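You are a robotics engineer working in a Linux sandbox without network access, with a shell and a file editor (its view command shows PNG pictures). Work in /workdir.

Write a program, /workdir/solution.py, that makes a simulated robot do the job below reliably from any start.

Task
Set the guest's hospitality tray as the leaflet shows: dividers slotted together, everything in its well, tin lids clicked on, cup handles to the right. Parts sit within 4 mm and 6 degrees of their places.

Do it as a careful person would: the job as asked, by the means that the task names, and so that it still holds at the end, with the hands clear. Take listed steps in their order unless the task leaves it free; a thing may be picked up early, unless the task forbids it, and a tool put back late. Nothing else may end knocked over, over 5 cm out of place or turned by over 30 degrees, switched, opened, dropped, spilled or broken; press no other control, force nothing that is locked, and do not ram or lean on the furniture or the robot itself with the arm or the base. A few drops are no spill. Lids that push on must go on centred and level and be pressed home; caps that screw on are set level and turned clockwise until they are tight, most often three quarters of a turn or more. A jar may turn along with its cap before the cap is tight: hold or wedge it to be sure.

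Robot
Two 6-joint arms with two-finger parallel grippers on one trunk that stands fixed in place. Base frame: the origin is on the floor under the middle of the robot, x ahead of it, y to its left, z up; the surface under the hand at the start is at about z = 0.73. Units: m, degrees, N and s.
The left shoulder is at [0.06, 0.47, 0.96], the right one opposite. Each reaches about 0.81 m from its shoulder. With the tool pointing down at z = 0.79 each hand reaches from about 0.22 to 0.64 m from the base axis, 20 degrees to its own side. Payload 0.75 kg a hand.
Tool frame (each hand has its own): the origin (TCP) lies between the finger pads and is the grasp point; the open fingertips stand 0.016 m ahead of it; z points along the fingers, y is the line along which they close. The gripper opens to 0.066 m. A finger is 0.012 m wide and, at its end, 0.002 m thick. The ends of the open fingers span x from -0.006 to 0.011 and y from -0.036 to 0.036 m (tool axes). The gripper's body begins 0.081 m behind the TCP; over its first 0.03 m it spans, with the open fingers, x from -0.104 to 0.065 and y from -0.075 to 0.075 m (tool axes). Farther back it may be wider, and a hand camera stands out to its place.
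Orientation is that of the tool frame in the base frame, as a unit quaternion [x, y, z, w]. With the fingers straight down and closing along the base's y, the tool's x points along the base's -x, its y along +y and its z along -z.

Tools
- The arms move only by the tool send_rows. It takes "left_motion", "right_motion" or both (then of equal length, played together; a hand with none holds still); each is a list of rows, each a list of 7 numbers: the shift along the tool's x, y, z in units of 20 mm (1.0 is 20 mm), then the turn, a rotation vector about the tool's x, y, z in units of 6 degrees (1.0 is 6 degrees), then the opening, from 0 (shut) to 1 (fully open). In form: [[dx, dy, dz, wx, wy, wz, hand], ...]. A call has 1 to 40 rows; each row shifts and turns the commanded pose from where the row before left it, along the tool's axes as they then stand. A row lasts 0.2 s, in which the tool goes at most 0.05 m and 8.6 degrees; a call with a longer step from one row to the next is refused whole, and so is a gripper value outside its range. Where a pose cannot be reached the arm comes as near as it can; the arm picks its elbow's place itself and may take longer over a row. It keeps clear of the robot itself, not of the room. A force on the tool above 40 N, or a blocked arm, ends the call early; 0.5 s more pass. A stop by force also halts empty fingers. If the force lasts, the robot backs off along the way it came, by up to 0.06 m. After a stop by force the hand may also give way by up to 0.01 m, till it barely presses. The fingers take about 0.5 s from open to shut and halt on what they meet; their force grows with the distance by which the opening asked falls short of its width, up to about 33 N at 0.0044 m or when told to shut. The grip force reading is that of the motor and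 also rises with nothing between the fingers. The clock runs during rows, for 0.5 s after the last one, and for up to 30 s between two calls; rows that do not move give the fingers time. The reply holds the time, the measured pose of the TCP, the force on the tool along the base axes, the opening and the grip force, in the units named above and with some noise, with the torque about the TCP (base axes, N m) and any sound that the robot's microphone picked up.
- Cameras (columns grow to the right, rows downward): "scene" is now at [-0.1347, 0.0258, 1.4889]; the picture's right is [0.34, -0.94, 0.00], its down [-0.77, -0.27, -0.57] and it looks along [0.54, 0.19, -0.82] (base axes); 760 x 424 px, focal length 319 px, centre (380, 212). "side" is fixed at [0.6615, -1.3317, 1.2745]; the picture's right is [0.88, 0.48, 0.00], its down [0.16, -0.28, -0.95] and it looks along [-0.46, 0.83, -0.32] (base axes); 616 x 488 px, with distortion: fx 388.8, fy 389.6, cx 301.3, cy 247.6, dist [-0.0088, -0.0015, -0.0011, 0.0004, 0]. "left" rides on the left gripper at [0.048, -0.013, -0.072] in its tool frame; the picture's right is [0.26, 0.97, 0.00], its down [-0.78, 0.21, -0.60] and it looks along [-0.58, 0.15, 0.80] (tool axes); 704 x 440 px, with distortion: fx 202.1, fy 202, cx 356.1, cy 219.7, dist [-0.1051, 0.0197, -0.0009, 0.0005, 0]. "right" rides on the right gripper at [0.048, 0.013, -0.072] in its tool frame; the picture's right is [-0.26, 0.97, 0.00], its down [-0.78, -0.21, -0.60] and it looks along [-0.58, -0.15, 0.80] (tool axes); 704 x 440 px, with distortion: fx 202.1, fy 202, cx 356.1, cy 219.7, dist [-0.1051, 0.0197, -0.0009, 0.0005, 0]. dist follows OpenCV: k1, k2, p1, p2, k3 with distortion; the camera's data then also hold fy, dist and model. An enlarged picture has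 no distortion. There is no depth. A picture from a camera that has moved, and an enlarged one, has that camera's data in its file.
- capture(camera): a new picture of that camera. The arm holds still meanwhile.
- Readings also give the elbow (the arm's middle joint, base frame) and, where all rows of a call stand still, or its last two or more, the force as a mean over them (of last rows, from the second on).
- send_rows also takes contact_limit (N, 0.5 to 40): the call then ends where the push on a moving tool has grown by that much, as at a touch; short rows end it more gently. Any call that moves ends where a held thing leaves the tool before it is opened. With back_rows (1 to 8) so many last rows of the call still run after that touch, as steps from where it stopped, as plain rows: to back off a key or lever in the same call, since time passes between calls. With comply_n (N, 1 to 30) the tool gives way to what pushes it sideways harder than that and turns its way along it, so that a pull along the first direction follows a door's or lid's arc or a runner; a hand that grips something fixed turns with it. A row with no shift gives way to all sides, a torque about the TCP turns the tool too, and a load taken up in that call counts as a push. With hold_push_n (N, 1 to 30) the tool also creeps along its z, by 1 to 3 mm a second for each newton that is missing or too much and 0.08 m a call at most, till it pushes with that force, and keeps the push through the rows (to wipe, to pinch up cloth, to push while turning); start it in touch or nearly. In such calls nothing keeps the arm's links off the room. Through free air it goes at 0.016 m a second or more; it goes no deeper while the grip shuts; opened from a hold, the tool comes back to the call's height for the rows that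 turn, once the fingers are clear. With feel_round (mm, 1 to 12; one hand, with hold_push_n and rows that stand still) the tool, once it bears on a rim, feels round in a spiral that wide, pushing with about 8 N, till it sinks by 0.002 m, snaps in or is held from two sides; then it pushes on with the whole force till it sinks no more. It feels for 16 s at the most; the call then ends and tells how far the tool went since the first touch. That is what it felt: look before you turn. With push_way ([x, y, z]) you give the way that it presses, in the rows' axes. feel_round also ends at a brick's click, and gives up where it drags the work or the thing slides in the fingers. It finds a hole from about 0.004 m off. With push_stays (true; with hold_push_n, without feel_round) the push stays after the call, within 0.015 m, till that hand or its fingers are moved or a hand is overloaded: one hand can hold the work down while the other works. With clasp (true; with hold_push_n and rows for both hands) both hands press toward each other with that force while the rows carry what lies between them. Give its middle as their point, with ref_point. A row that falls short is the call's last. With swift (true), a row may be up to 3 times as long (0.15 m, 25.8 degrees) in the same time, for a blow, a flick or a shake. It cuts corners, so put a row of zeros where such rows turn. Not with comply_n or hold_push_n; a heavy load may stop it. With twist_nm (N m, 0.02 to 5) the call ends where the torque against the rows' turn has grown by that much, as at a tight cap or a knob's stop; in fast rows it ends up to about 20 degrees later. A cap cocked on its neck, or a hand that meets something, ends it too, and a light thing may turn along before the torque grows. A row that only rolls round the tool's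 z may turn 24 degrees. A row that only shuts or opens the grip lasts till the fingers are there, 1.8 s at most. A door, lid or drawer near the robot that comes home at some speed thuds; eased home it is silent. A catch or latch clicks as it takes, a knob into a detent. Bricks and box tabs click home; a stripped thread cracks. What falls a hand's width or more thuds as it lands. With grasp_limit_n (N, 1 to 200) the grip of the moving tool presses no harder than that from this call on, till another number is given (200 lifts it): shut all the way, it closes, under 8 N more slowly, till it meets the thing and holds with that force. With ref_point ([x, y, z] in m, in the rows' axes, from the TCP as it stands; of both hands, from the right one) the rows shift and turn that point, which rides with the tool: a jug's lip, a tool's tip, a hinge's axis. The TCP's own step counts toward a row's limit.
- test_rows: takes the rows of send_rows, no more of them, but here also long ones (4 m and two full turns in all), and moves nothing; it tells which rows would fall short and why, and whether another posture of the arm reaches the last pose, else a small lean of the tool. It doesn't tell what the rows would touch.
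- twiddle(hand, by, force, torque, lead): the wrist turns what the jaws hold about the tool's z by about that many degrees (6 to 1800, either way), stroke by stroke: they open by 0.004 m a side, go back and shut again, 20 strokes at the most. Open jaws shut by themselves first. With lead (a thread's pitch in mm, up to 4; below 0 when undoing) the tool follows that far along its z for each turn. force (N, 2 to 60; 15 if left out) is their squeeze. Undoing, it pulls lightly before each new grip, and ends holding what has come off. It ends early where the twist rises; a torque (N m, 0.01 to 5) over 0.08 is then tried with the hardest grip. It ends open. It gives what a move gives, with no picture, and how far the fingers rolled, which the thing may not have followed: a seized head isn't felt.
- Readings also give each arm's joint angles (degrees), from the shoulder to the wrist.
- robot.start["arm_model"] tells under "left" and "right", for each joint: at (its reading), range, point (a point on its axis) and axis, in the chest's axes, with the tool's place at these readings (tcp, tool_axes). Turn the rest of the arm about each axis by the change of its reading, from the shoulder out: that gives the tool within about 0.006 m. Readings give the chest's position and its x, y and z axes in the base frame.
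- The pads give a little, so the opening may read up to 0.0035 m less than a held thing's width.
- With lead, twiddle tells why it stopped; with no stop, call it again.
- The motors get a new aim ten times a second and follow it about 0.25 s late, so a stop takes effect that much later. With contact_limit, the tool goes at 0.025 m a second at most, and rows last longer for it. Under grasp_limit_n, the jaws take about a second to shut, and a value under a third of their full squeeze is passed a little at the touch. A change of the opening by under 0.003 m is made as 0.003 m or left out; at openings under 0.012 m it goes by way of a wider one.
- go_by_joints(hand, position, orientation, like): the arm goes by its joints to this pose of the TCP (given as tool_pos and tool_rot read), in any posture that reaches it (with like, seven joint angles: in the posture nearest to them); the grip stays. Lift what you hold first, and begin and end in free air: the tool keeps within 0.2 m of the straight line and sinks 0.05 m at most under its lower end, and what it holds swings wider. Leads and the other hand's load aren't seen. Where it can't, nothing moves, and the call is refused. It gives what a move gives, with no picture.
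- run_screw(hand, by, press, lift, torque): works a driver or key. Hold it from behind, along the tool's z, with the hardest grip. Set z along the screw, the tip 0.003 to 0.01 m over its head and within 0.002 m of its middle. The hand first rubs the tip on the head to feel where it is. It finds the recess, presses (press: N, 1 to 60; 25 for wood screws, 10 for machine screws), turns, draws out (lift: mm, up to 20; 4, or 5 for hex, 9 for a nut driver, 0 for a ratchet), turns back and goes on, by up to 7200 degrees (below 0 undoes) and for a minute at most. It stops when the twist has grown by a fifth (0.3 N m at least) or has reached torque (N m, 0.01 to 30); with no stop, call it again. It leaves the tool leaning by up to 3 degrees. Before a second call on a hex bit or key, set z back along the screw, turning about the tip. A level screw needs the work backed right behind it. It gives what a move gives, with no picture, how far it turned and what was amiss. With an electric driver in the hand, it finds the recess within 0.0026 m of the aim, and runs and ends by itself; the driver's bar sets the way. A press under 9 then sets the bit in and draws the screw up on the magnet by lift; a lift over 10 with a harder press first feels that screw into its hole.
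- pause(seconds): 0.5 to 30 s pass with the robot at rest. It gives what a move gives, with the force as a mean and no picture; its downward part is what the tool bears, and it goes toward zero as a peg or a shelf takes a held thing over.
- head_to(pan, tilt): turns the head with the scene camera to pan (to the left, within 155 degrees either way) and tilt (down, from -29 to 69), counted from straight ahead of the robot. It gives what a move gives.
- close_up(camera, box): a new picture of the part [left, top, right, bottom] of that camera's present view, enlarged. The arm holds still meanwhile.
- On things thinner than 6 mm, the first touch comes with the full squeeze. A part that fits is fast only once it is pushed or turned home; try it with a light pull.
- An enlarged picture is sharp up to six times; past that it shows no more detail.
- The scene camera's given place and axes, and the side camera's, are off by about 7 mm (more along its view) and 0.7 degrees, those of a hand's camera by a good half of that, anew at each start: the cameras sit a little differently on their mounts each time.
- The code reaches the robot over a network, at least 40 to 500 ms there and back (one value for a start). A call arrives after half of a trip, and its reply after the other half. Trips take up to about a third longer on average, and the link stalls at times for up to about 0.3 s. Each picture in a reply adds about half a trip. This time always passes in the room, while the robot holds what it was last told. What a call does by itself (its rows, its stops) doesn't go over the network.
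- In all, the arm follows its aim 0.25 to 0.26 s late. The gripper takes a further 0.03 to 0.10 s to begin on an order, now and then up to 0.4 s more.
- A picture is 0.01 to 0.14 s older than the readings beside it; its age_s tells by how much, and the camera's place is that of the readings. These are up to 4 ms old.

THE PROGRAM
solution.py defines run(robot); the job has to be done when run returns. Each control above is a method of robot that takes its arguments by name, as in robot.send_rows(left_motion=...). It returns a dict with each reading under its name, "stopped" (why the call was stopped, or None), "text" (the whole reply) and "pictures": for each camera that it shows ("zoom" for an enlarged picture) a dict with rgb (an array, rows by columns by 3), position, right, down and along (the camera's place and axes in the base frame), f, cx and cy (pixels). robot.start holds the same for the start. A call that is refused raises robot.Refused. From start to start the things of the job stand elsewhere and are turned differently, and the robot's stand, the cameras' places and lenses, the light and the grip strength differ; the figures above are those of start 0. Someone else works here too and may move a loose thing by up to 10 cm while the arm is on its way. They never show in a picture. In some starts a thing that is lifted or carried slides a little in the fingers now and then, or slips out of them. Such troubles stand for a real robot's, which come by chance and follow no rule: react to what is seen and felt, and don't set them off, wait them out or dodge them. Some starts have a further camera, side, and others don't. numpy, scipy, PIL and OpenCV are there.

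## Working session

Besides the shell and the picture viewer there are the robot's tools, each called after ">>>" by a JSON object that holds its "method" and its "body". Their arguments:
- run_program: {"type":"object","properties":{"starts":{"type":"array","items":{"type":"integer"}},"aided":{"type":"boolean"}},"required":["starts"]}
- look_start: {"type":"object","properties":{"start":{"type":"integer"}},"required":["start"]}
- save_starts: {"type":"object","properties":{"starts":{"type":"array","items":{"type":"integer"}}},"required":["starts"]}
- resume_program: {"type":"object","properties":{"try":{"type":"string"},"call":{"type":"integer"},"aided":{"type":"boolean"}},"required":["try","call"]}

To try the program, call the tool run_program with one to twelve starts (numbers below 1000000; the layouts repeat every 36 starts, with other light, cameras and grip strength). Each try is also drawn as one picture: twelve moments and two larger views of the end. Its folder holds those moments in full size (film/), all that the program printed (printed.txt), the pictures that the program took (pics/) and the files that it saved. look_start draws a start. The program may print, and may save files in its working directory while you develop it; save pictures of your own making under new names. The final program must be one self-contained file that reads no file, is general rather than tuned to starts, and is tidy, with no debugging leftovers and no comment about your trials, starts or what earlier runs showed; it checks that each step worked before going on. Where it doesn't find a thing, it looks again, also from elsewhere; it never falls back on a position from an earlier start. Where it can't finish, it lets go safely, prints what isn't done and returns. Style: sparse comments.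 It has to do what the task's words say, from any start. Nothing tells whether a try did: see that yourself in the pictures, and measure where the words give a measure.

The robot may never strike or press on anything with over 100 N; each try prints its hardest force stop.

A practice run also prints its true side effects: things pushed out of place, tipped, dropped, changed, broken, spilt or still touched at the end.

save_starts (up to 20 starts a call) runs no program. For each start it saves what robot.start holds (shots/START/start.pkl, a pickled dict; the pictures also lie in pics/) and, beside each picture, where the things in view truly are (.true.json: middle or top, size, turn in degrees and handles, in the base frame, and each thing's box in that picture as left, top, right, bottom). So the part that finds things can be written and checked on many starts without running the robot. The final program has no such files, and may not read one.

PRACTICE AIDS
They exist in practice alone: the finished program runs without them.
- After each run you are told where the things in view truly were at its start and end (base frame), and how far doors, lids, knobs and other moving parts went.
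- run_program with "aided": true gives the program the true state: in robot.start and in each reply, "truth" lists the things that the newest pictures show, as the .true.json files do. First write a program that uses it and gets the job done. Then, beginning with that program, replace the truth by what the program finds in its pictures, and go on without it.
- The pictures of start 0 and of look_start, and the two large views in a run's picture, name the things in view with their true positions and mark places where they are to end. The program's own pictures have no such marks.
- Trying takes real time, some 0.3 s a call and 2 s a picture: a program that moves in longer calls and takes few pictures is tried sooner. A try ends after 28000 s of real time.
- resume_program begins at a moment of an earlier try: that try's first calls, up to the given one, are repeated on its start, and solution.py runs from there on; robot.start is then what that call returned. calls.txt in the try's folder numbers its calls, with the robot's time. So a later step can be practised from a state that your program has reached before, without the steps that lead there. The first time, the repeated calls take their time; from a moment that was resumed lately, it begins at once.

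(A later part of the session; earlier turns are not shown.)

```bash
cd /workdir; ls; wc -l src/*.py dev/*.py; cat tools/build.sh tools/some.sh; cat src/10_geom.py src/20_view.py
```

```text
__pycache__
dev
exp
pics
runs
shots
solution.py
src
start0
tools
view
   98 src/10_geom.py
  230 src/20_view.py
  231 src/30_shapes.py
   61 src/35_kinds.py
  387 src/40_arm.py
  229 src/50_find.py
  156 src/60_plan.py
  141 src/70_world.py
  260 src/80_job.py
   12 dev/collect.py
   81 dev/common.py
   21 dev/lash.py
   16 dev/rep.py
   11 dev/some.py
   25 dev/views.py
 1959 total
#!/bin/bash
# build.sh [dev file]: joins src/*.py (and a dev file) into solution.py
cd /workdir; cat src/*.py $1 > solution.py; python -m py_compile solution.py && wc -l solution.py
#!/bin/bash
cd /workdir; (cat dev/common.py dev/some.py; echo "WHICH=[$1]"; echo "$2") > /tmp/dev.py; tools/build.sh /tmp/dev.py
import contextlib
import copy

import cv2
import numpy as np
from scipy.linalg import block_diag
from scipy.spatial.transform import Rotation

MM = 0.001
DEG = np.pi / 180
UP = np.array([0.0, 0.0, 1.0])
TABLE = 0.73
MIDDLE = np.array([0.45, 0.0, TABLE])
SPAN = 0.066


def pose(p=(0, 0, 0), R=None):
    T = np.eye(4)
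    T[:3, 3] = p
    if R is not None:
        T[:3, :3] = R
    return T


def rot(v):
    return cv2.Rodrigues(np.asarray(v, float))[0]


def rotvec(R):
    return Rotation.from_matrix(R).as_rotvec()


def flat(x, y, z, yaw=0.0):
    return pose((x, y, z), rot((0, 0, yaw)))


def inv(T):
    return pose(-T[:3, :3].T @ T[:3, 3], T[:3, :3].T)


def apply(T, P):
    return np.asarray(P, float) @ T[:3, :3].T + T[:3, 3]


def nudge(T, d):
    """T shifted by d[:3] and turned about its own origin by d[3:], both in the outer frame's axes."""
    return pose(T[:3, 3] + d[:3], rot(d[3:]) @ T[:3, :3])


def gap(A, B):
    """The nudge that takes B to A."""
    return np.r_[A[:3, 3] - B[:3, 3], rotvec(A[:3, :3] @ B[:3, :3].T)]


def raised(T, dz):
    return pose(T[:3, 3] + UP * dz, T[:3, :3])


def yaw_of(T):
    return np.arctan2(T[1, 0], T[0, 0])


def tilt_of(T):
    return np.arccos(np.clip(abs(T[2, 2]), 0, 1))


def wrap(a, period=2 * np.pi):
    return (a + period / 2) % period - period / 2


def unit(v):
    v = np.asarray(v, float)
    return v / np.maximum(np.linalg.norm(v, axis=-1, keepdims=True), 1e-12)


def norm(v):
    return float(np.linalg.norm(v))


def skew(v):
    return np.array([[0, -v[2], v[1]], [v[2], 0, -v[0]], [-v[1], v[0], 0.0]])


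def square(M):
    u, _, v = np.linalg.svd(M)
    return u @ v


def spread(shift, turn):
    """Covariance of a nudge from its deviations in mm and degrees (one number or three each)."""
    return np.diag(np.r_[np.ones(3) * shift * MM, np.ones(3) * turn * DEG] ** 2 + 1e-14)


def carry(lever):
    """Takes a nudge about one point to the same motion about a point that lies `lever` from it."""
    A = np.eye(6)
    A[:3, 3:] = -skew(lever)
    return A


class View:
    """A picture with its camera model and its edge images."""

    def __init__(self, pic):
        self.rgb = np.ascontiguousarray(pic["rgb"])
        self.h, self.w = self.rgb.shape[:2]
        self.f = np.array([pic["f"], pic.get("fy", pic["f"])], float)
        self.c = np.array([pic["cx"], pic["cy"]], float) - 0.5
        self.dist = np.array(pic["dist"], float) if pic.get("dist") is not None else None
        self.told = pose(pic["position"], square(np.array([pic["right"], pic["down"], pic["along"]], float).T))
        self.T = self.told
        self.blind = np.zeros((self.h, self.w), np.uint8)
        self.grad = None
        self.maps = {}

    def pixels(self, P):
        """Points in the camera's frame to pixels."""
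        z = np.maximum(P[..., 2:], 1e-3)
        xy = P[..., :2] / z
        if self.dist is not None:
            k1, k2, p1, p2, k3 = self.dist
            xy = xy * np.minimum(1, 3.2 / np.maximum(np.linalg.norm(xy, axis=-1, keepdims=True), 1e-9))
            x, y = xy[..., 0], xy[..., 1]
            r = x * x + y * y
            g = 1 + r * (k1 + r * (k2 + r * k3))
            xy = np.stack([x * g + 2 * p1 * x * y + p2 * (r + 2 * x * x), y * g + p1 * (r + 2 * y * y) + 2 * p2 * x * y], -1)
        return xy * self.f + self.c

    def project(self, P):
        return self.pixels(apply(inv(self.T), P))

    def rays(self, uv):
        """Pixels to directions in the camera's frame."""
        want = (np.asarray(uv, float) - self.c) / self.f
        d = np.concatenate([want, np.ones(want.shape[:-1] + (1,))], -1)
        if self.dist is not None:
            for _ in range(25):
                d[..., :2] += 0.9 * (want - (self.pixels(d) - self.c) / self.f)
        return d

    def on_plane(self, uv, z):
        d = self.rays(uv) @ self.T[:3, :3].T
        return self.T[:3, 3] + d * ((z - self.T[2, 3]) / np.minimum(d[..., 2:], -1e-6))

    def inside(self, uv, margin=2):
        return (uv[..., 0] >= margin) & (uv[..., 0] < self.w - 1 - margin) & (uv[..., 1] >= margin) & (uv[..., 1] < self.h - 1 - margin)

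    def clear(self, uv, mask=None, margin=3):
        """Which pixels are in the picture and not hidden."""
        ok = self.inside(uv, margin)
        u, v = np.where(ok[..., None], np.rint(uv), 0).astype(int).reshape(-1, 2).T
        return ok & ((self.blind if mask is None else mask)[v, u] == 0).reshape(ok.shape)

    def box(self, uv, margin, most=4.0):
        """The part of the picture to enlarge in order to see these pixels."""
        lo, hi = (np.clip(v, 0, (self.w, self.h)) for v in (uv.min(0) - margin, uv.max(0) + margin))
        size = np.array([self.w, self.h])
        half = size / 2 * np.clip(((hi - lo) / size).max(), 1 / most, 1)
        middle = np.clip((lo + hi) / 2, half, size - half)
        return [int(v) for v in (*(middle - half), *(middle + half))]

    def part(self, P, margin):
        """The part of the picture around points given in the camera's frame."""
        uv = self.pixels(P)
        lo = np.clip(uv.min(0) - margin, 0, (self.w - 24, self.h - 24)).astype(int)
        hi = np.clip(uv.max(0) + margin, lo + 24, (self.w, self.h)).astype(int)
        part = copy.copy(self)
        part.rgb, part.blind = (np.ascontiguousarray(a[lo[1]:hi[1], lo[0]:hi[0]]) for a in (self.rgb, self.blind))
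        part.c, (part.w, part.h), part.grad, part.maps = self.c - lo, hi - lo, None, {}
        return part

    def cover(self, mask, P, grow=0):
        """Paints the hull of points (camera frame) into a mask."""
        P = P[P[:, 2] > 0.004]
        if len(P) < 3:
            return
        hull = cv2.convexHull(np.clip(self.pixels(P), -4000, 4000).astype(np.int32))
        cv2.fillConvexPoly(mask, hull, 1)
        if grow > 0:
            cv2.polylines(mask, [hull], True, 1, 2 * int(grow) + 1)

    def gradients(self):
        if self.grad is None:
            x = np.sqrt(self.rgb.astype(np.float32) + 6) * 16
            mix = np.array([[0.33, 0.4, 0.27], [0.9, -0.9, 0], [0.4, 0.4, -0.8]], np.float32)
            x = cv2.GaussianBlur(cv2.transform(x, mix), (0, 0), 0.8)
            self.grad = [cv2.Scharr(x, cv2.CV_32F, 1, 0, scale=1 / 32), cv2.Scharr(x, cv2.CV_32F, 0, 1, scale=1 / 32)]
            self.noise = max(0.35, float(np.median(np.linalg.norm(self.grad[0][::3, ::3], axis=-1))))
        return self.grad

    def edge_maps(self, blur):
        """How much of an edge there is near each pixel, for eight directions."""
        if 0 not in self.maps:
            gx, gy = self.gradients()
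            xx, xy, yy = (cv2.GaussianBlur((a * b).sum(-1), (0, 0), 0.8) for a, b in ((gx, gx), (gx, gy), (gy, gy)))
            maps = []
            for a in np.arange(8) * np.pi / 8:
                c, s = np.float32(np.cos(a)), np.float32(np.sin(a))
                along = np.sqrt(np.maximum(c * c * xx + 2 * c * s * xy + s * s * yy, 0))
                across = np.sqrt(np.maximum(s * s * xx - 2 * c * s * xy + c * c * yy, 0))
                e = np.maximum(along - 1.7 * across - 0.5 * self.noise, 0)
                maps.append(e / (e + 2.0 * self.noise + 1.0))
            self.maps[0] = maps
        if blur not in self.maps:
            k = np.ones((2 * int(blur * 0.6) + 1,) * 2, np.uint8)
            self.maps[blur] = np.array([cv2.GaussianBlur(cv2.dilate(m, k), (0, 0), blur * 0.7) for m in self.maps[0]])
        return self.maps[blur]

    def edges(self, uv, n, reach):
        """Offset along n from each pixel to the edge that best matches it, and that edge's weight."""
        gx, gy = self.gradients()
        s = np.arange(-reach - 0.5, reach + 0.6, 0.5)
        t = np.stack([-n[:, 1], n[:, 0]], -1)
        nx, ny = n[:, 0, None, None], n[:, 1, None, None]
        ax = ay = 0
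        for k in (-1.3, 0, 1.3):
            at = (uv[:, None] + k * t[:, None] + s[None, :, None] * n[:, None]).astype(np.float32)
            ax = ax + cv2.remap(gx, at, None, cv2.INTER_CUBIC, borderMode=cv2.BORDER_REPLICATE) / 3
            ay = ay + cv2.remap(gy, at, None, cv2.INTER_CUBIC, borderMode=cv2.BORDER_REPLICATE) / 3
        e = np.linalg.norm(ax * nx + ay * ny, axis=-1)
        across = np.linalg.norm(ay * nx - ax * ny, axis=-1)[:, 1:-1]
        lo, mid, hi = e[:, :-2], e[:, 1:-1], e[:, 2:]
        peak = (mid >= lo) & (mid > hi) & (mid > 1.5 * self.noise) & (across < 0.55 * mid + 0.3 * self.noise)
        strength = mid / (mid + 3 * self.noise + 2)
        score = peak * strength ** 2 * np.exp(-(s[1:-1] / (0.8 * reach)) ** 2)
        i, j = np.arange(len(uv)), score.argmax(1)
        curve = np.minimum(lo[i, j] - 2 * mid[i, j] + hi[i, j], -1e-6)
        offset = s[j + 1] + np.clip(0.25 * (lo[i, j] - hi[i, j]) / curve, -0.3, 0.3)
        return offset, (score[i, j] > 0) * strength[i, j]


class Fit:
    """Where a shape is, in a frame of the caller's choice, with its covariance and how well it matched."""

    def __init__(self, T, cov, info, match, count, rms):
        self.T, self.cov, self.info, self.match, self.count, self.rms = T, cov, info, match, count, rms

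    def good(self, match=0.55, count=25):
        return self.match >= match and self.count >= count


def sample(shape, T, view, C, mask, step):
    """The visible edge points of a shape at T for a camera at C: pixels, normals, and their change with a nudge."""
    to_cam = inv(C) @ T
    P, t = shape.outline(inv(to_cam)[:3, 3], step)
    Pc = apply(to_cam, P)
    uv = view.pixels(Pc)
    ok = view.clear(uv, mask) & (Pc[:, 2] > 0.01)
    P, t, Pc, uv = P[ok], t[ok] @ to_cam[:3, :3].T, Pc[ok], uv[ok]
    D = np.stack([view.pixels(Pc + 1e-5 * C[k, :3]) - uv for k in range(3)], -1) / 1e-5
    d = unit(view.pixels(Pc + 1e-5 * t) - uv)
    J = np.concatenate([D, np.cross((P @ T[:3, :3].T)[:, None], D)], -1)
    return uv, np.stack([-d[:, 1], d[:, 0]], -1), J


def step_for(shape, T, view, C, pixels):
    return max(0.4 * MM, pixels * max(norm(T[:3, 3] - C[:3, 3]), 0.07) / view.f[0], shape.size / 150)


def search(shape, T, cov, view, C, mask, keep=3):
    """Coarse search for the poses within cov that lie on most edges."""
    rng = np.random.default_rng(1)
    uv, n, J = sample(shape, T, view, C, mask, step_for(shape, T, view, C, 4))
    if len(uv) < 10:
        return [T]
    pick = rng.permutation(len(uv))[:220]
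    uv, n, J = uv[pick], n[pick], J[pick]
    way = np.rint(np.arctan2(n[:, 1], n[:, 0]) / (np.pi / 8)).astype(int) % 8
    L = np.linalg.cholesky(cov)
    B = (J @ L).reshape(-1, 6)
    size, axes = np.linalg.eigh(B.T @ B / len(uv))
    size = np.sqrt(np.maximum(size, 1e-9))
    L, B = L @ axes, (B @ axes).astype(np.float32)

    def score(x, blur):
        p = uv.astype(np.float32) + (x.astype(np.float32) @ B.T).reshape(len(x), -1, 2) + 0.5
        u, v = np.clip(p[..., 0], 0, view.w - 1).astype(np.int32), np.clip(p[..., 1], 0, view.h - 1).astype(np.int32)
        return view.edge_maps(blur)[way, v, u].mean(1) - 0.006 * (x * x).sum(1)

    x = rng.normal(size=(3000, 6)) * np.where(size > 0.4 * size.max(), 1.4, 0.7)
    seeds = None
    for blur in [b for b in (8, 4, 2) if b < size.max() * 0.7] + [1]:
        for _ in range(2):
            order = np.argsort(-score(x, blur))
            seeds = x[order[:1]]
            for i in order[1:400]:
                if len(seeds) < 12 and np.linalg.norm((seeds - x[i]) * size, axis=1).min() > 1.5 * blur:
                    seeds = np.vstack([seeds, x[i]])
            x = np.repeat(seeds, 1500 // len(seeds), 0)
            x = np.vstack([seeds, x + rng.normal(size=x.shape) * np.minimum(0.6 * blur / size, 0.6) * rng.random((len(x), 1))])
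    far = [s for i, s in enumerate(seeds) if all(norm((s - o) * size) > 3 for o in seeds[:i])]
    return [nudge(T, L @ s) for s in far[:keep]]


def refine(shape, T, prior, cov, sights, reaches=(5, 3, 2, 2)):
    """Pulls a shape's edges onto those of one or more pictures; sights are (view, camera pose, mask)."""
    P = np.linalg.inv(cov)
    for reach in reaches:
        A, r, w = [], [], []
        for view, C, mask in sights:
            uv, n, J = sample(shape, T, view, C, mask, step_for(shape, T, view, C, 3))
            if len(uv):
                offset, weight = view.edges(uv, n, reach)
                A.append(np.einsum("ni,nij->nj", n, J))
                r.append(offset)
                w.append(weight)
        if not A:
            return Fit(prior, cov, np.zeros((6, 6)), 0.0, 0, 9.0)
        A, r, w = np.vstack(A), np.concatenate(r), np.concatenate(w)
        # Neighbouring edge points share their errors, so many of them count for less than their number.
        worth = 1 / (0.25 * (2 + len(r) / 40))
        d, off = np.zeros(6), gap(T, prior)
        for scale in (0.6, 0.4, 0.3, 0.25, 0.25):
            k = w / (1 + ((r - A @ d) / (scale * reach)) ** 2) ** 2 * worth
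            info = A.T @ (A * k[:, None])
            d = np.linalg.solve(info + P, A.T @ (k * r) - P @ off)
        T = nudge(T, d)
    left = np.abs(r - A @ d)
    hit = (w > 0) & (left < 1.0)
    rms = float(np.sqrt(np.mean(left[hit] ** 2))) if hit.any() else 9.0
    return Fit(T, np.linalg.inv(info + P), info, float(hit.mean()), int(hit.sum()), rms)


def locate(shape, prior, cov, sights, keep=3):
    """Search in the first picture, then refine in all."""
    P = np.linalg.inv(cov)
    fits = [refine(shape, T, prior, cov, sights) for T in search(shape, prior, cov, *sights[0], keep=keep)]
    return max(fits, key=lambda f: f.match - 0.003 * gap(f.T, prior) @ P @ gap(f.T, prior))
```

```bash
cd /workdir; cat src/30_shapes.py src/35_kinds.py
```

```text
# Shapes give the edges that an eye would see. Their measures are in mm, each in its own frame with z up from its foot.
FLOOR, FOAM, RIM, POSTS = 7.55, 14.0, 24.5, 26.0
INNER, OUTER = (172.5, 102.5), (180.0, 110.0)
BLOCK = ((87.1, -99.8, FOAM), (170.2, -3.65, 24.0))
CROSSING, GROOVE = (82.05, 14.3), 2.57
WELLS = {
    "mild capsule": [(107.1, -77.7, 13.54), (149.1, -77.7, 13.54)],
    "strong capsule": [(107.1, -23.7, 13.54), (149.1, -23.7, 13.54)],
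    "milk": [(-46.0, -7.75, 13.65), (-46.0, -82.75, 13.65)],
    "green tin": [(-13.0, 59.25, 24.8)],
    "red tin": [(48.0, 59.25, 24.8)],
    "sugar bowl": [(128.0, 59.25, 25.0)],
    "saucer": [(-116.0, -44.75, 29.0), (24.0, -44.75, 29.0)],
    "bottle": [(-140.0, 59.25, 27.78), (-76.0, 59.25, 27.78)],
}


def ring(r, z, step, x=0.0, y=0.0):
    """Points of a level circle, their tangents and their outward directions."""
    a = np.linspace(0, 2 * np.pi, max(12, int(2 * np.pi * r / step)), endpoint=False)
    out = np.stack([np.cos(a), np.sin(a), 0 * a], -1)
    return out * r + (x, y, z), np.cross(UP, out), out


def line(a, b, step):
    a, b = np.array(a, float), np.array(b, float)
    n = max(1, int(norm(b - a) / step))
    return a + (b - a) * ((np.arange(n) + 0.5) / n)[:, None], np.tile(unit(b - a), (n, 1))


def joined(parts):
    return np.vstack([p[0] for p in parts]), np.vstack([p[1] for p in parts])


def towards(P, eye, z):
    """Where the sight lines from P to the eye pass height z."""
    return P + (eye - P) * (z - P[:, 2:]) / np.maximum(eye[2] - P[:, 2:], 1e-3)


def behind_box(P, eye, lo, hi):
    d = eye - P
    d = np.where(np.abs(d) < 1e-9, 1e-9, d)
    a, b = (np.array(lo) - P) / d, (np.array(hi) - P) / d
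    enter, leave = np.minimum(a, b).max(1), np.maximum(a, b).min(1)
    return (enter < leave) & (leave > 0) & (enter < 1)


def corners(lo, hi):
    return np.array([(x, y, z) for x in (lo[0], hi[0]) for y in (lo[1], hi[1]) for z in (lo[2], hi[2])], float)


class Shape:
    def outline(self, eye, step):
        P, t = self.edges(eye / MM, step / MM)
        return P * MM, t


class TrayShape(Shape):
    """x runs to the guest's right and y away from the guest."""

    size, height = 360 * MM, POSTS * MM
    skin = np.array([(x, y, z) for x in np.linspace(-180, 180, 19) for y in np.linspace(-110, 110, 12) for z in (0, POSTS)]) * MM
    hulls = []

    def edges(self, eye, step):
        (ix, iy), (gx, gy), ((x0, y0, _), (x1, y1, top)) = INNER, CROSSING, BLOCK
        parts, rim = [], []
        for kind, wells in WELLS.items():
            mouth, bottom = (top, FOAM) if "capsule" in kind else (FOAM, FLOOR)
            for x, y, r in wells:
                P, t, _ = ring(r, bottom, step, x, y)
                ok = np.linalg.norm(towards(P, eye, mouth)[:, :2] - (x, y), axis=1) < r - 0.3
                (parts if mouth == FOAM else rim).extend([ring(r, mouth, step, x, y), (P[ok], t[ok])])
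        for s in (-1, 1):
            parts += [line((a, gy + s * GROOVE, FOAM), (b, gy + s * GROOVE, FOAM), step) for a, b in ((8 - ix, gx - 4), (gx + 4, ix - 8))]
            parts += [line((gx + s * GROOVE, a, FOAM), (gx + s * GROOVE, b, FOAM), step) for a, b in ((-iy, gy - 4), (gy + 4, iy))]
            parts += [line((-ix, s * iy, FOAM), (gx, s * iy, FOAM), step), line((s * ix, gy + 12, FOAM), (s * ix, iy, FOAM), step)]
        parts.append(line((-ix, -iy, FOAM), (-ix, gy - 12, FOAM), step))
        P, t = joined(parts)
        ok = ~behind_box(P, eye, (x0 - 1, y0 - 1, FOAM), (x1 + 1, y1 + 1, top))
        block = [(x0, y0, top), (x1, y0, top), (x1, y1, top), (x0, y1, top)]
        P, t = joined([(P[ok], t[ok])] + rim + [line(block[i - 1], block[i], step) for i in range(4)])
        ok = (np.abs(towards(P, eye, RIM)[:, :2]) < np.array(INNER) - 0.5).all(1)
        parts = [(P[ok], t[ok])]
        ox, oy, oz = OUTER[0] - 0.4, OUTER[1] - 0.5, RIM + 0.45
        for s in (-1, 1):
            parts += [line((-ix, s * iy, RIM), (ix, s * iy, RIM), step), line((s * ix, -iy, RIM), (s * ix, iy, RIM), step)]
            if s * eye[1] < oy:
                parts.append(line((-ox, s * oy, oz), (ox, s * oy, oz), step))
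            if s * eye[0] < ox:
                parts.append(line((s * ox, -oy, oz), (s * ox, oy, oz), step))
        return joined(parts)


class Turned(Shape):
    """A round thing: its outer profile, the circles and flanks that show as edges, and circles seen through a mouth."""

    def __init__(self, profile, circles, flanks=(), sunk=()):
        self.profile = np.array(profile, float)
        self.circles = [(*c, 0, 0)[:4] for c in circles]
        self.flanks, self.sunk = flanks, sunk
        self.radius, self.height = self.profile.max(0) * MM
        self.size = max(2 * self.radius, self.height)
        self.levels = np.unique(np.r_[np.linspace(0, self.profile[-1, 1], 14), self.profile[:, 1]])
        self.skin = np.vstack([ring(r, z, min(r * 0.4, 10))[0] for r, z in self.profile]) * MM
        self.hulls = [self.skin]
        wide = self.levels[self.width(self.levels) > 0.62 * self.radius / MM].max()
        self.tiers = [(0, self.radius, wide * MM), (0, self.width(self.levels[self.levels > wide]).max(initial=0) * MM, self.height)]

    def width(self, z):
        return np.interp(z, self.profile[:, 1], self.profile[:, 0])

    def hides(self, P, eye):
        rise = eye[2] - P[:, 2:]
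        s = (self.levels - P[:, 2:]) / np.where(np.abs(rise) < 1e-3, 1e-3, rise)
        Q = P[:, None, :2] + s[..., None] * (eye[:2] - P[:, None, :2])
        return ((s > 1e-6) & (s < 1) & (np.linalg.norm(Q, axis=-1) < self.width(self.levels) - 0.25)).any(1)

    def edges(self, eye, step):
        parts = []
        for r, z, round_r, round_z in self.circles:
            P, t, out = ring(r, z, step)
            facing = ((eye - P) * out).sum(1)
            # Seen from near by, a rounded edge is sharp only where it is the outline.
            ok = ~self.hides(P, eye) & ((facing * round_z <= 0) | (step > 1.4 * round_r))
            a = np.arctan2(np.abs(facing), abs(eye[2] - z))[:, None]
            parts.append(((P + out * round_r * (np.cos(a) - 1) + UP * round_z * (np.sin(a) - 1))[ok], t[ok]))
        far, way = np.hypot(*eye[:2]), np.arctan2(eye[1], eye[0])
        for z0, z1 in self.flanks:
            n = max(2, int((z1 - z0) / step / 1.3))
            z = z0 + (z1 - z0) * (np.arange(n) + 0.5) / n
            r, slope = self.width(z), (self.width(z + 0.3) - self.width(z - 0.3)) / 0.6
            c = (r + slope * (eye[2] - z)) / max(far, 1e-3)
            z, r, slope, c = (v[np.abs(c) < 0.95] for v in (z, r, slope, c))
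            for side in (-1, 1):
                a = way + side * np.arccos(c)
                P = np.stack([r * np.cos(a), r * np.sin(a), z], -1)
                ok = ~self.hides(P, eye)
                parts.append((P[ok], unit(np.cross(np.stack([np.cos(a), np.sin(a), -slope], -1), eye - P))[ok]))
        for r, z, mouth, top in self.sunk:
            P, t, _ = ring(r, z, step)
            ok = (np.linalg.norm(towards(P, eye, top)[:, :2], axis=1) < mouth - 0.3) & (eye[2] > top)
            parts.append((P[ok], t[ok]))
        return joined(parts)


class Cup(Turned):
    """A round thing with a handle, a bent rod on the side of x."""

    HANDLE = np.array([(28.6, 0, 45.65), (39.1, 0, 45.4), (43.3, 0, 42.1), (43.3, 0, 26.5), (38.5, 0, 24.3), (26.5, 0, 20.35)])
    ROD = 3.13

    def __init__(self, *arguments):
        super().__init__(*arguments)
        rod = np.vstack([self.HANDLE + self.ROD * d for d in np.vstack([np.eye(3), -np.eye(3)])]) * MM
        self.hulls, self.skin = [self.skin, rod], np.vstack([self.skin, rod])
        self.tiers += [(x * MM, 6 * MM, 51 * MM) for x in (33, 39, 45)]

    def handle(self, eye, step):
        P, t = joined([line(a, b, step / 1.5) for a, b in zip(self.HANDLE, self.HANDLE[1:])])
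        side = unit(np.cross(t, eye - P)) * self.ROD
        E, t = np.vstack([P + side, P - side]), np.vstack([t, t])
        sight = unit(eye - E)
        apart = np.linalg.norm(np.cross(P[None] - E[:, None], sight[:, None]), axis=-1).min(1)
        ok = ~self.hides(E, eye) & (apart > 0.85 * self.ROD)
        return E[ok], t[ok]

    def edges(self, eye, step):
        return joined([super().edges(eye, step), self.handle(eye, step)])


class Divider(Shape):
    """A board along x with a slot from its upper or lower edge; it may stand in a holder (length, width, height)."""

    def __init__(self, length, slot, slot_up, holder=None):
        self.size, self.radius, self.height = length * MM, length / 2 * MM, 34 * MM
        self.slot, self.slot_up = slot, slot_up
        half, a, b = length / 2, slot - 2.9, slot + 2.9
        notch = [(b, 34), (b, 17), (a, 17), (a, 34)] if slot_up else [(b, 0), (b, 17), (a, 17), (a, 0)]
        face = [(half, 0), (half, 34), *notch, (-half, 34), (-half, 0)] if slot_up else [(half, 34), (half, 0), *notch, (-half, 0), (-half, 34)]
        self.lines = [((p[0], y, p[1]), (q[0], y, q[1])) for y in (-2, 2) for p, q in zip(face, face[1:] + face[:1])]
        self.lines += [((x, -2, z), (x, 2, z)) for x, z in face]
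        bridge = (0, 17) if slot_up else (17, 34)
        self.boxes = [((-half, -2, 0), (a, 2, 34)), ((b, -2, 0), (half, 2, 34)), ((-half, -2, bridge[0]), (half, 2, bridge[1]))]
        self.hulls = [corners((-half, -2, 0), (half, 2, 34)) * MM]
        self.skin = np.array([(x, y, z) for x in np.linspace(-half, half, 24) for y in (-2, 2) for z in (0, 34)]) * MM
        if holder:
            x, y, z = holder[0] / 2, holder[1] / 2, holder[2]
            self.boxes.append(((-x, -y, -4), (x, y, z)))

    def notch(self):
        """The same board with only its slot's edges."""
        part = copy.copy(self)
        part.lines, part.size = [(a, b) for a, b in self.lines if max(abs(a[0] - self.slot), abs(b[0] - self.slot)) < 4], 20 * MM
        return part

    def edges(self, eye, step):
        # Edges across the length are few, so they are sampled more closely.
        P, t = joined([line(a, b, step if a[0] != b[0] else step / 3) for a, b in self.lines])
        ok = ~np.any([behind_box(P, eye, np.add(lo, 0.02), np.subtract(hi, 0.02)) for lo, hi in self.boxes], 0)
        return P[ok], t[ok]


class Sheet(Shape):
    """The leaflet: it rises along z from the middle of its lower edge, and x points behind it."""

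    size, height, half, lean = 420 * MM, 297 * MM, 210 * MM, 27 * DEG
    skin = corners((0, -half, 0), (0, half, height))

    def edges(self, eye, step):
        y, z = self.half / MM, self.height / MM
        return joined([line((0, -y, 0), (0, y, 0), step), line((0, -y, 0), (0, -y, z), step), line((0, y, 0), (0, y, z), step)])


class Fingers(Shape):
    """The fingers in the tool's frame."""

    size = 30 * MM
    BULK = [(7.8, 0, 16.7), (-1.7, 0, 16.3), (-13, 3, -15), (7.8, 2.4, 16.7), (12.9, 12.8, -8), (-24, 5, -55), (9, 30, -27),
            (19, 32, -40), (21, 33, -49), (15, 34, -56), (-17, 6, -60)]

    def __init__(self, opening):
        self.half = opening / 2 / MM
        self.hulls = [(np.array(self.BULK) + (0, self.half, 0)) * (1, s, 1) * MM for s in (-1, 1)]

    def edges(self, eye, step):
        a, b, c, d, e = np.array([(7.79, 0.26, 16.73), (-1.71, 0.08, 16.32), (-12.99, 3.21, -15), (12.88, 12.79, -8), (7.79, 2.39, 16.73)]) + (0, self.half, 0)
        return joined([line((p + (q - p) * 0.1) * (1, s, 1), (p + (q - p) * 0.92) * (1, s, 1), norm(q - p) / n)
                       for s in (-1, 1) for p, q, n in ((a, b, 12), (b, c, 24), (e, d, 24))])


class Kind:
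    """A sort of part: its shape, a ring (radius, height) that shows its colour, and its grip (height, width, force)."""

    def __init__(self, name, shape, ring=None, colour=None, grip=None, loose=1.0):
        self.name, self.shape, self.ring, self.colour, self.loose = name, shape, ring, colour, loose * MM
        self.round = type(shape) is Turned
        if grip:
            self.grip_height, self.grip_width, self.grip_force = grip[0] * MM, grip[1] * MM, grip[2]


def portion(foot, waist, top, height):
    rings, flange = [(r, height) for r in (top, 11.27, 9.97, 4.47)], height - 1.7
    return Turned([(foot, 0), (waist, flange - 0.01), (16.02, flange), (16.02, height)], [(foot, 0.8), (16.02, flange), *rings], [(2, flange - 2)])


CAPSULE, MILK = portion(11.45, 12.88, 16.02, 28.75), portion(12.4, 14.18, 15.5, 26.6)
TIN = Turned([(24.07, 0), (24.07, 49.7), (22.53, 50.05), (22.53, 59.75)],
             [(24.07, 1), (24.07, 49.7), (22.53, 50.07), (22.53, 59.75, 2.2, 2.2), (21.38, 59.751)], [(2, 48), (52, 57)])
LID = Turned([(24.03, 0), (24.03, 14.87)], [(24.03, 0), (24.03, 14.87, 1.76, 1.76)], [(1, 13)])
BOWL = Turned([(24.14, 0), (24.2, 9), (26.7, 16), (27.3, 28), (28.1, 45.7)], [(24.14, 0.9), (24.98, 45.7), (28.1, 45.7)], [(2, 8)], [(21.03, 4.7, 24.98, 45.7)])
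BOWL_LID = Turned([(23, 0), (23, 6.3), (28.07, 6.31), (28.07, 9.26), (6.7, 13.3), (7.5, 27.6)],
                  [(7.5, 27.6, 2.7, 2.7), (28.07, 6.32), (28.07, 9.26, 1.2, 1.2)], [(15, 25)])
SAUCER = Turned([(28, 0), (28, 7), (53.3, 18), (53.3, 19.7)], [(53.3, 19.7)], [], [(22.35, 11.7, 53.3, 19.7), (20.9, 7.7, 22.35, 11.7)])
CUP_LINES = ([(18.7, 0), (20.55, 5), (24.86, 11), (26.8, 20), (29, 35), (29.44, 56)], [(18.7, 0), (26.32, 56), (29.44, 56)],
             [(6, 54)], [(16.73, 5.7, 26.32, 56)])
CUP = Cup(*CUP_LINES)
BODIES = {CUP: Turned(*CUP_LINES)}
BOTTLE = Turned([(27.4, 0), (27.4, 95), (22.5, 115), (13, 130), (13, 139.39), (15.55, 139.4), (15.55, 156.3)],
                [(27.4, 0, 4.4, -4.4), (27.4, 36.2), (27.4, 44.9), (27.4, 78.2), (15.55, 139.4), (15.55, 156.3, 2.4, 2.4)], [(5, 128), (140, 153)])
WHITE, BLUE, WOOD = (0.0, 0.02), (-0.42, -0.58), (0.25, 0.47)
KINDS = {kind.name: kind for kind in [
    Kind("tray", TrayShape()),
    Kind("long divider", Divider(342, CROSSING[0], True), grip=(27, 4, 40), loose=0.55),
    Kind("short divider", Divider(202, CROSSING[1], False), grip=(27, 4, 40), loose=0.55),
    Kind("mild capsule", CAPSULE, (13.6, 28.75), (0.45, 0.62), (25, 32, 14), 2.0),
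    Kind("strong capsule", CAPSULE, (13.6, 28.75), (0.35, -0.5), (25, 32, 14), 2.0),
    Kind("milk", MILK, (13.3, 26.6), BLUE, (23, 32, 14), 1.3),
    Kind("green tin", TIN, (24.07, 45), (-0.45, -0.05), (42, 48, 25), 0.9),
    Kind("red tin", TIN, (24.07, 45), (0.6, 0.35), (42, 48, 25), 0.9),
    Kind("sugar bowl", BOWL, (26.4, 45.7), WHITE, (38, 56, 25), 1.1),
    Kind("green lid", LID, (15, 14.87), (-0.55, -0.05), (11.5, 48, 20), 0.8),
    Kind("red lid", LID, (15, 14.87), (0.72, 0.35), (11.5, 48, 20), 0.8),
    Kind("sugar lid", BOWL_LID, (22, 10.2), WHITE, (23, 15, 25), 1.8),
    Kind("saucer", SAUCER, (42, 19.7), WHITE, (0, 33, 30), 1.0),
    Kind("cup", CUP, (28, 56), WHITE, (46, 59, 25), 2.0),
    Kind("bottle", BOTTLE, (9, 156.3), BLUE, (149, 31, 40), 0.7)]}
HOLDERS = {"long divider": (220, 35, 10), "short divider": (130, 35, 10)}


class Thing:
    """A part as far as it is known; `seat` is its place on the tray once it is there."""

    def __init__(self, kind, T, cov, shape=None):
        self.kind, self.T, self.cov, self.shape = kind, T, cov, shape or kind.shape
        self.seat = None

    @property
    def middle(self):
        return apply(self.T, (0, 0, self.shape.height / 2))
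```

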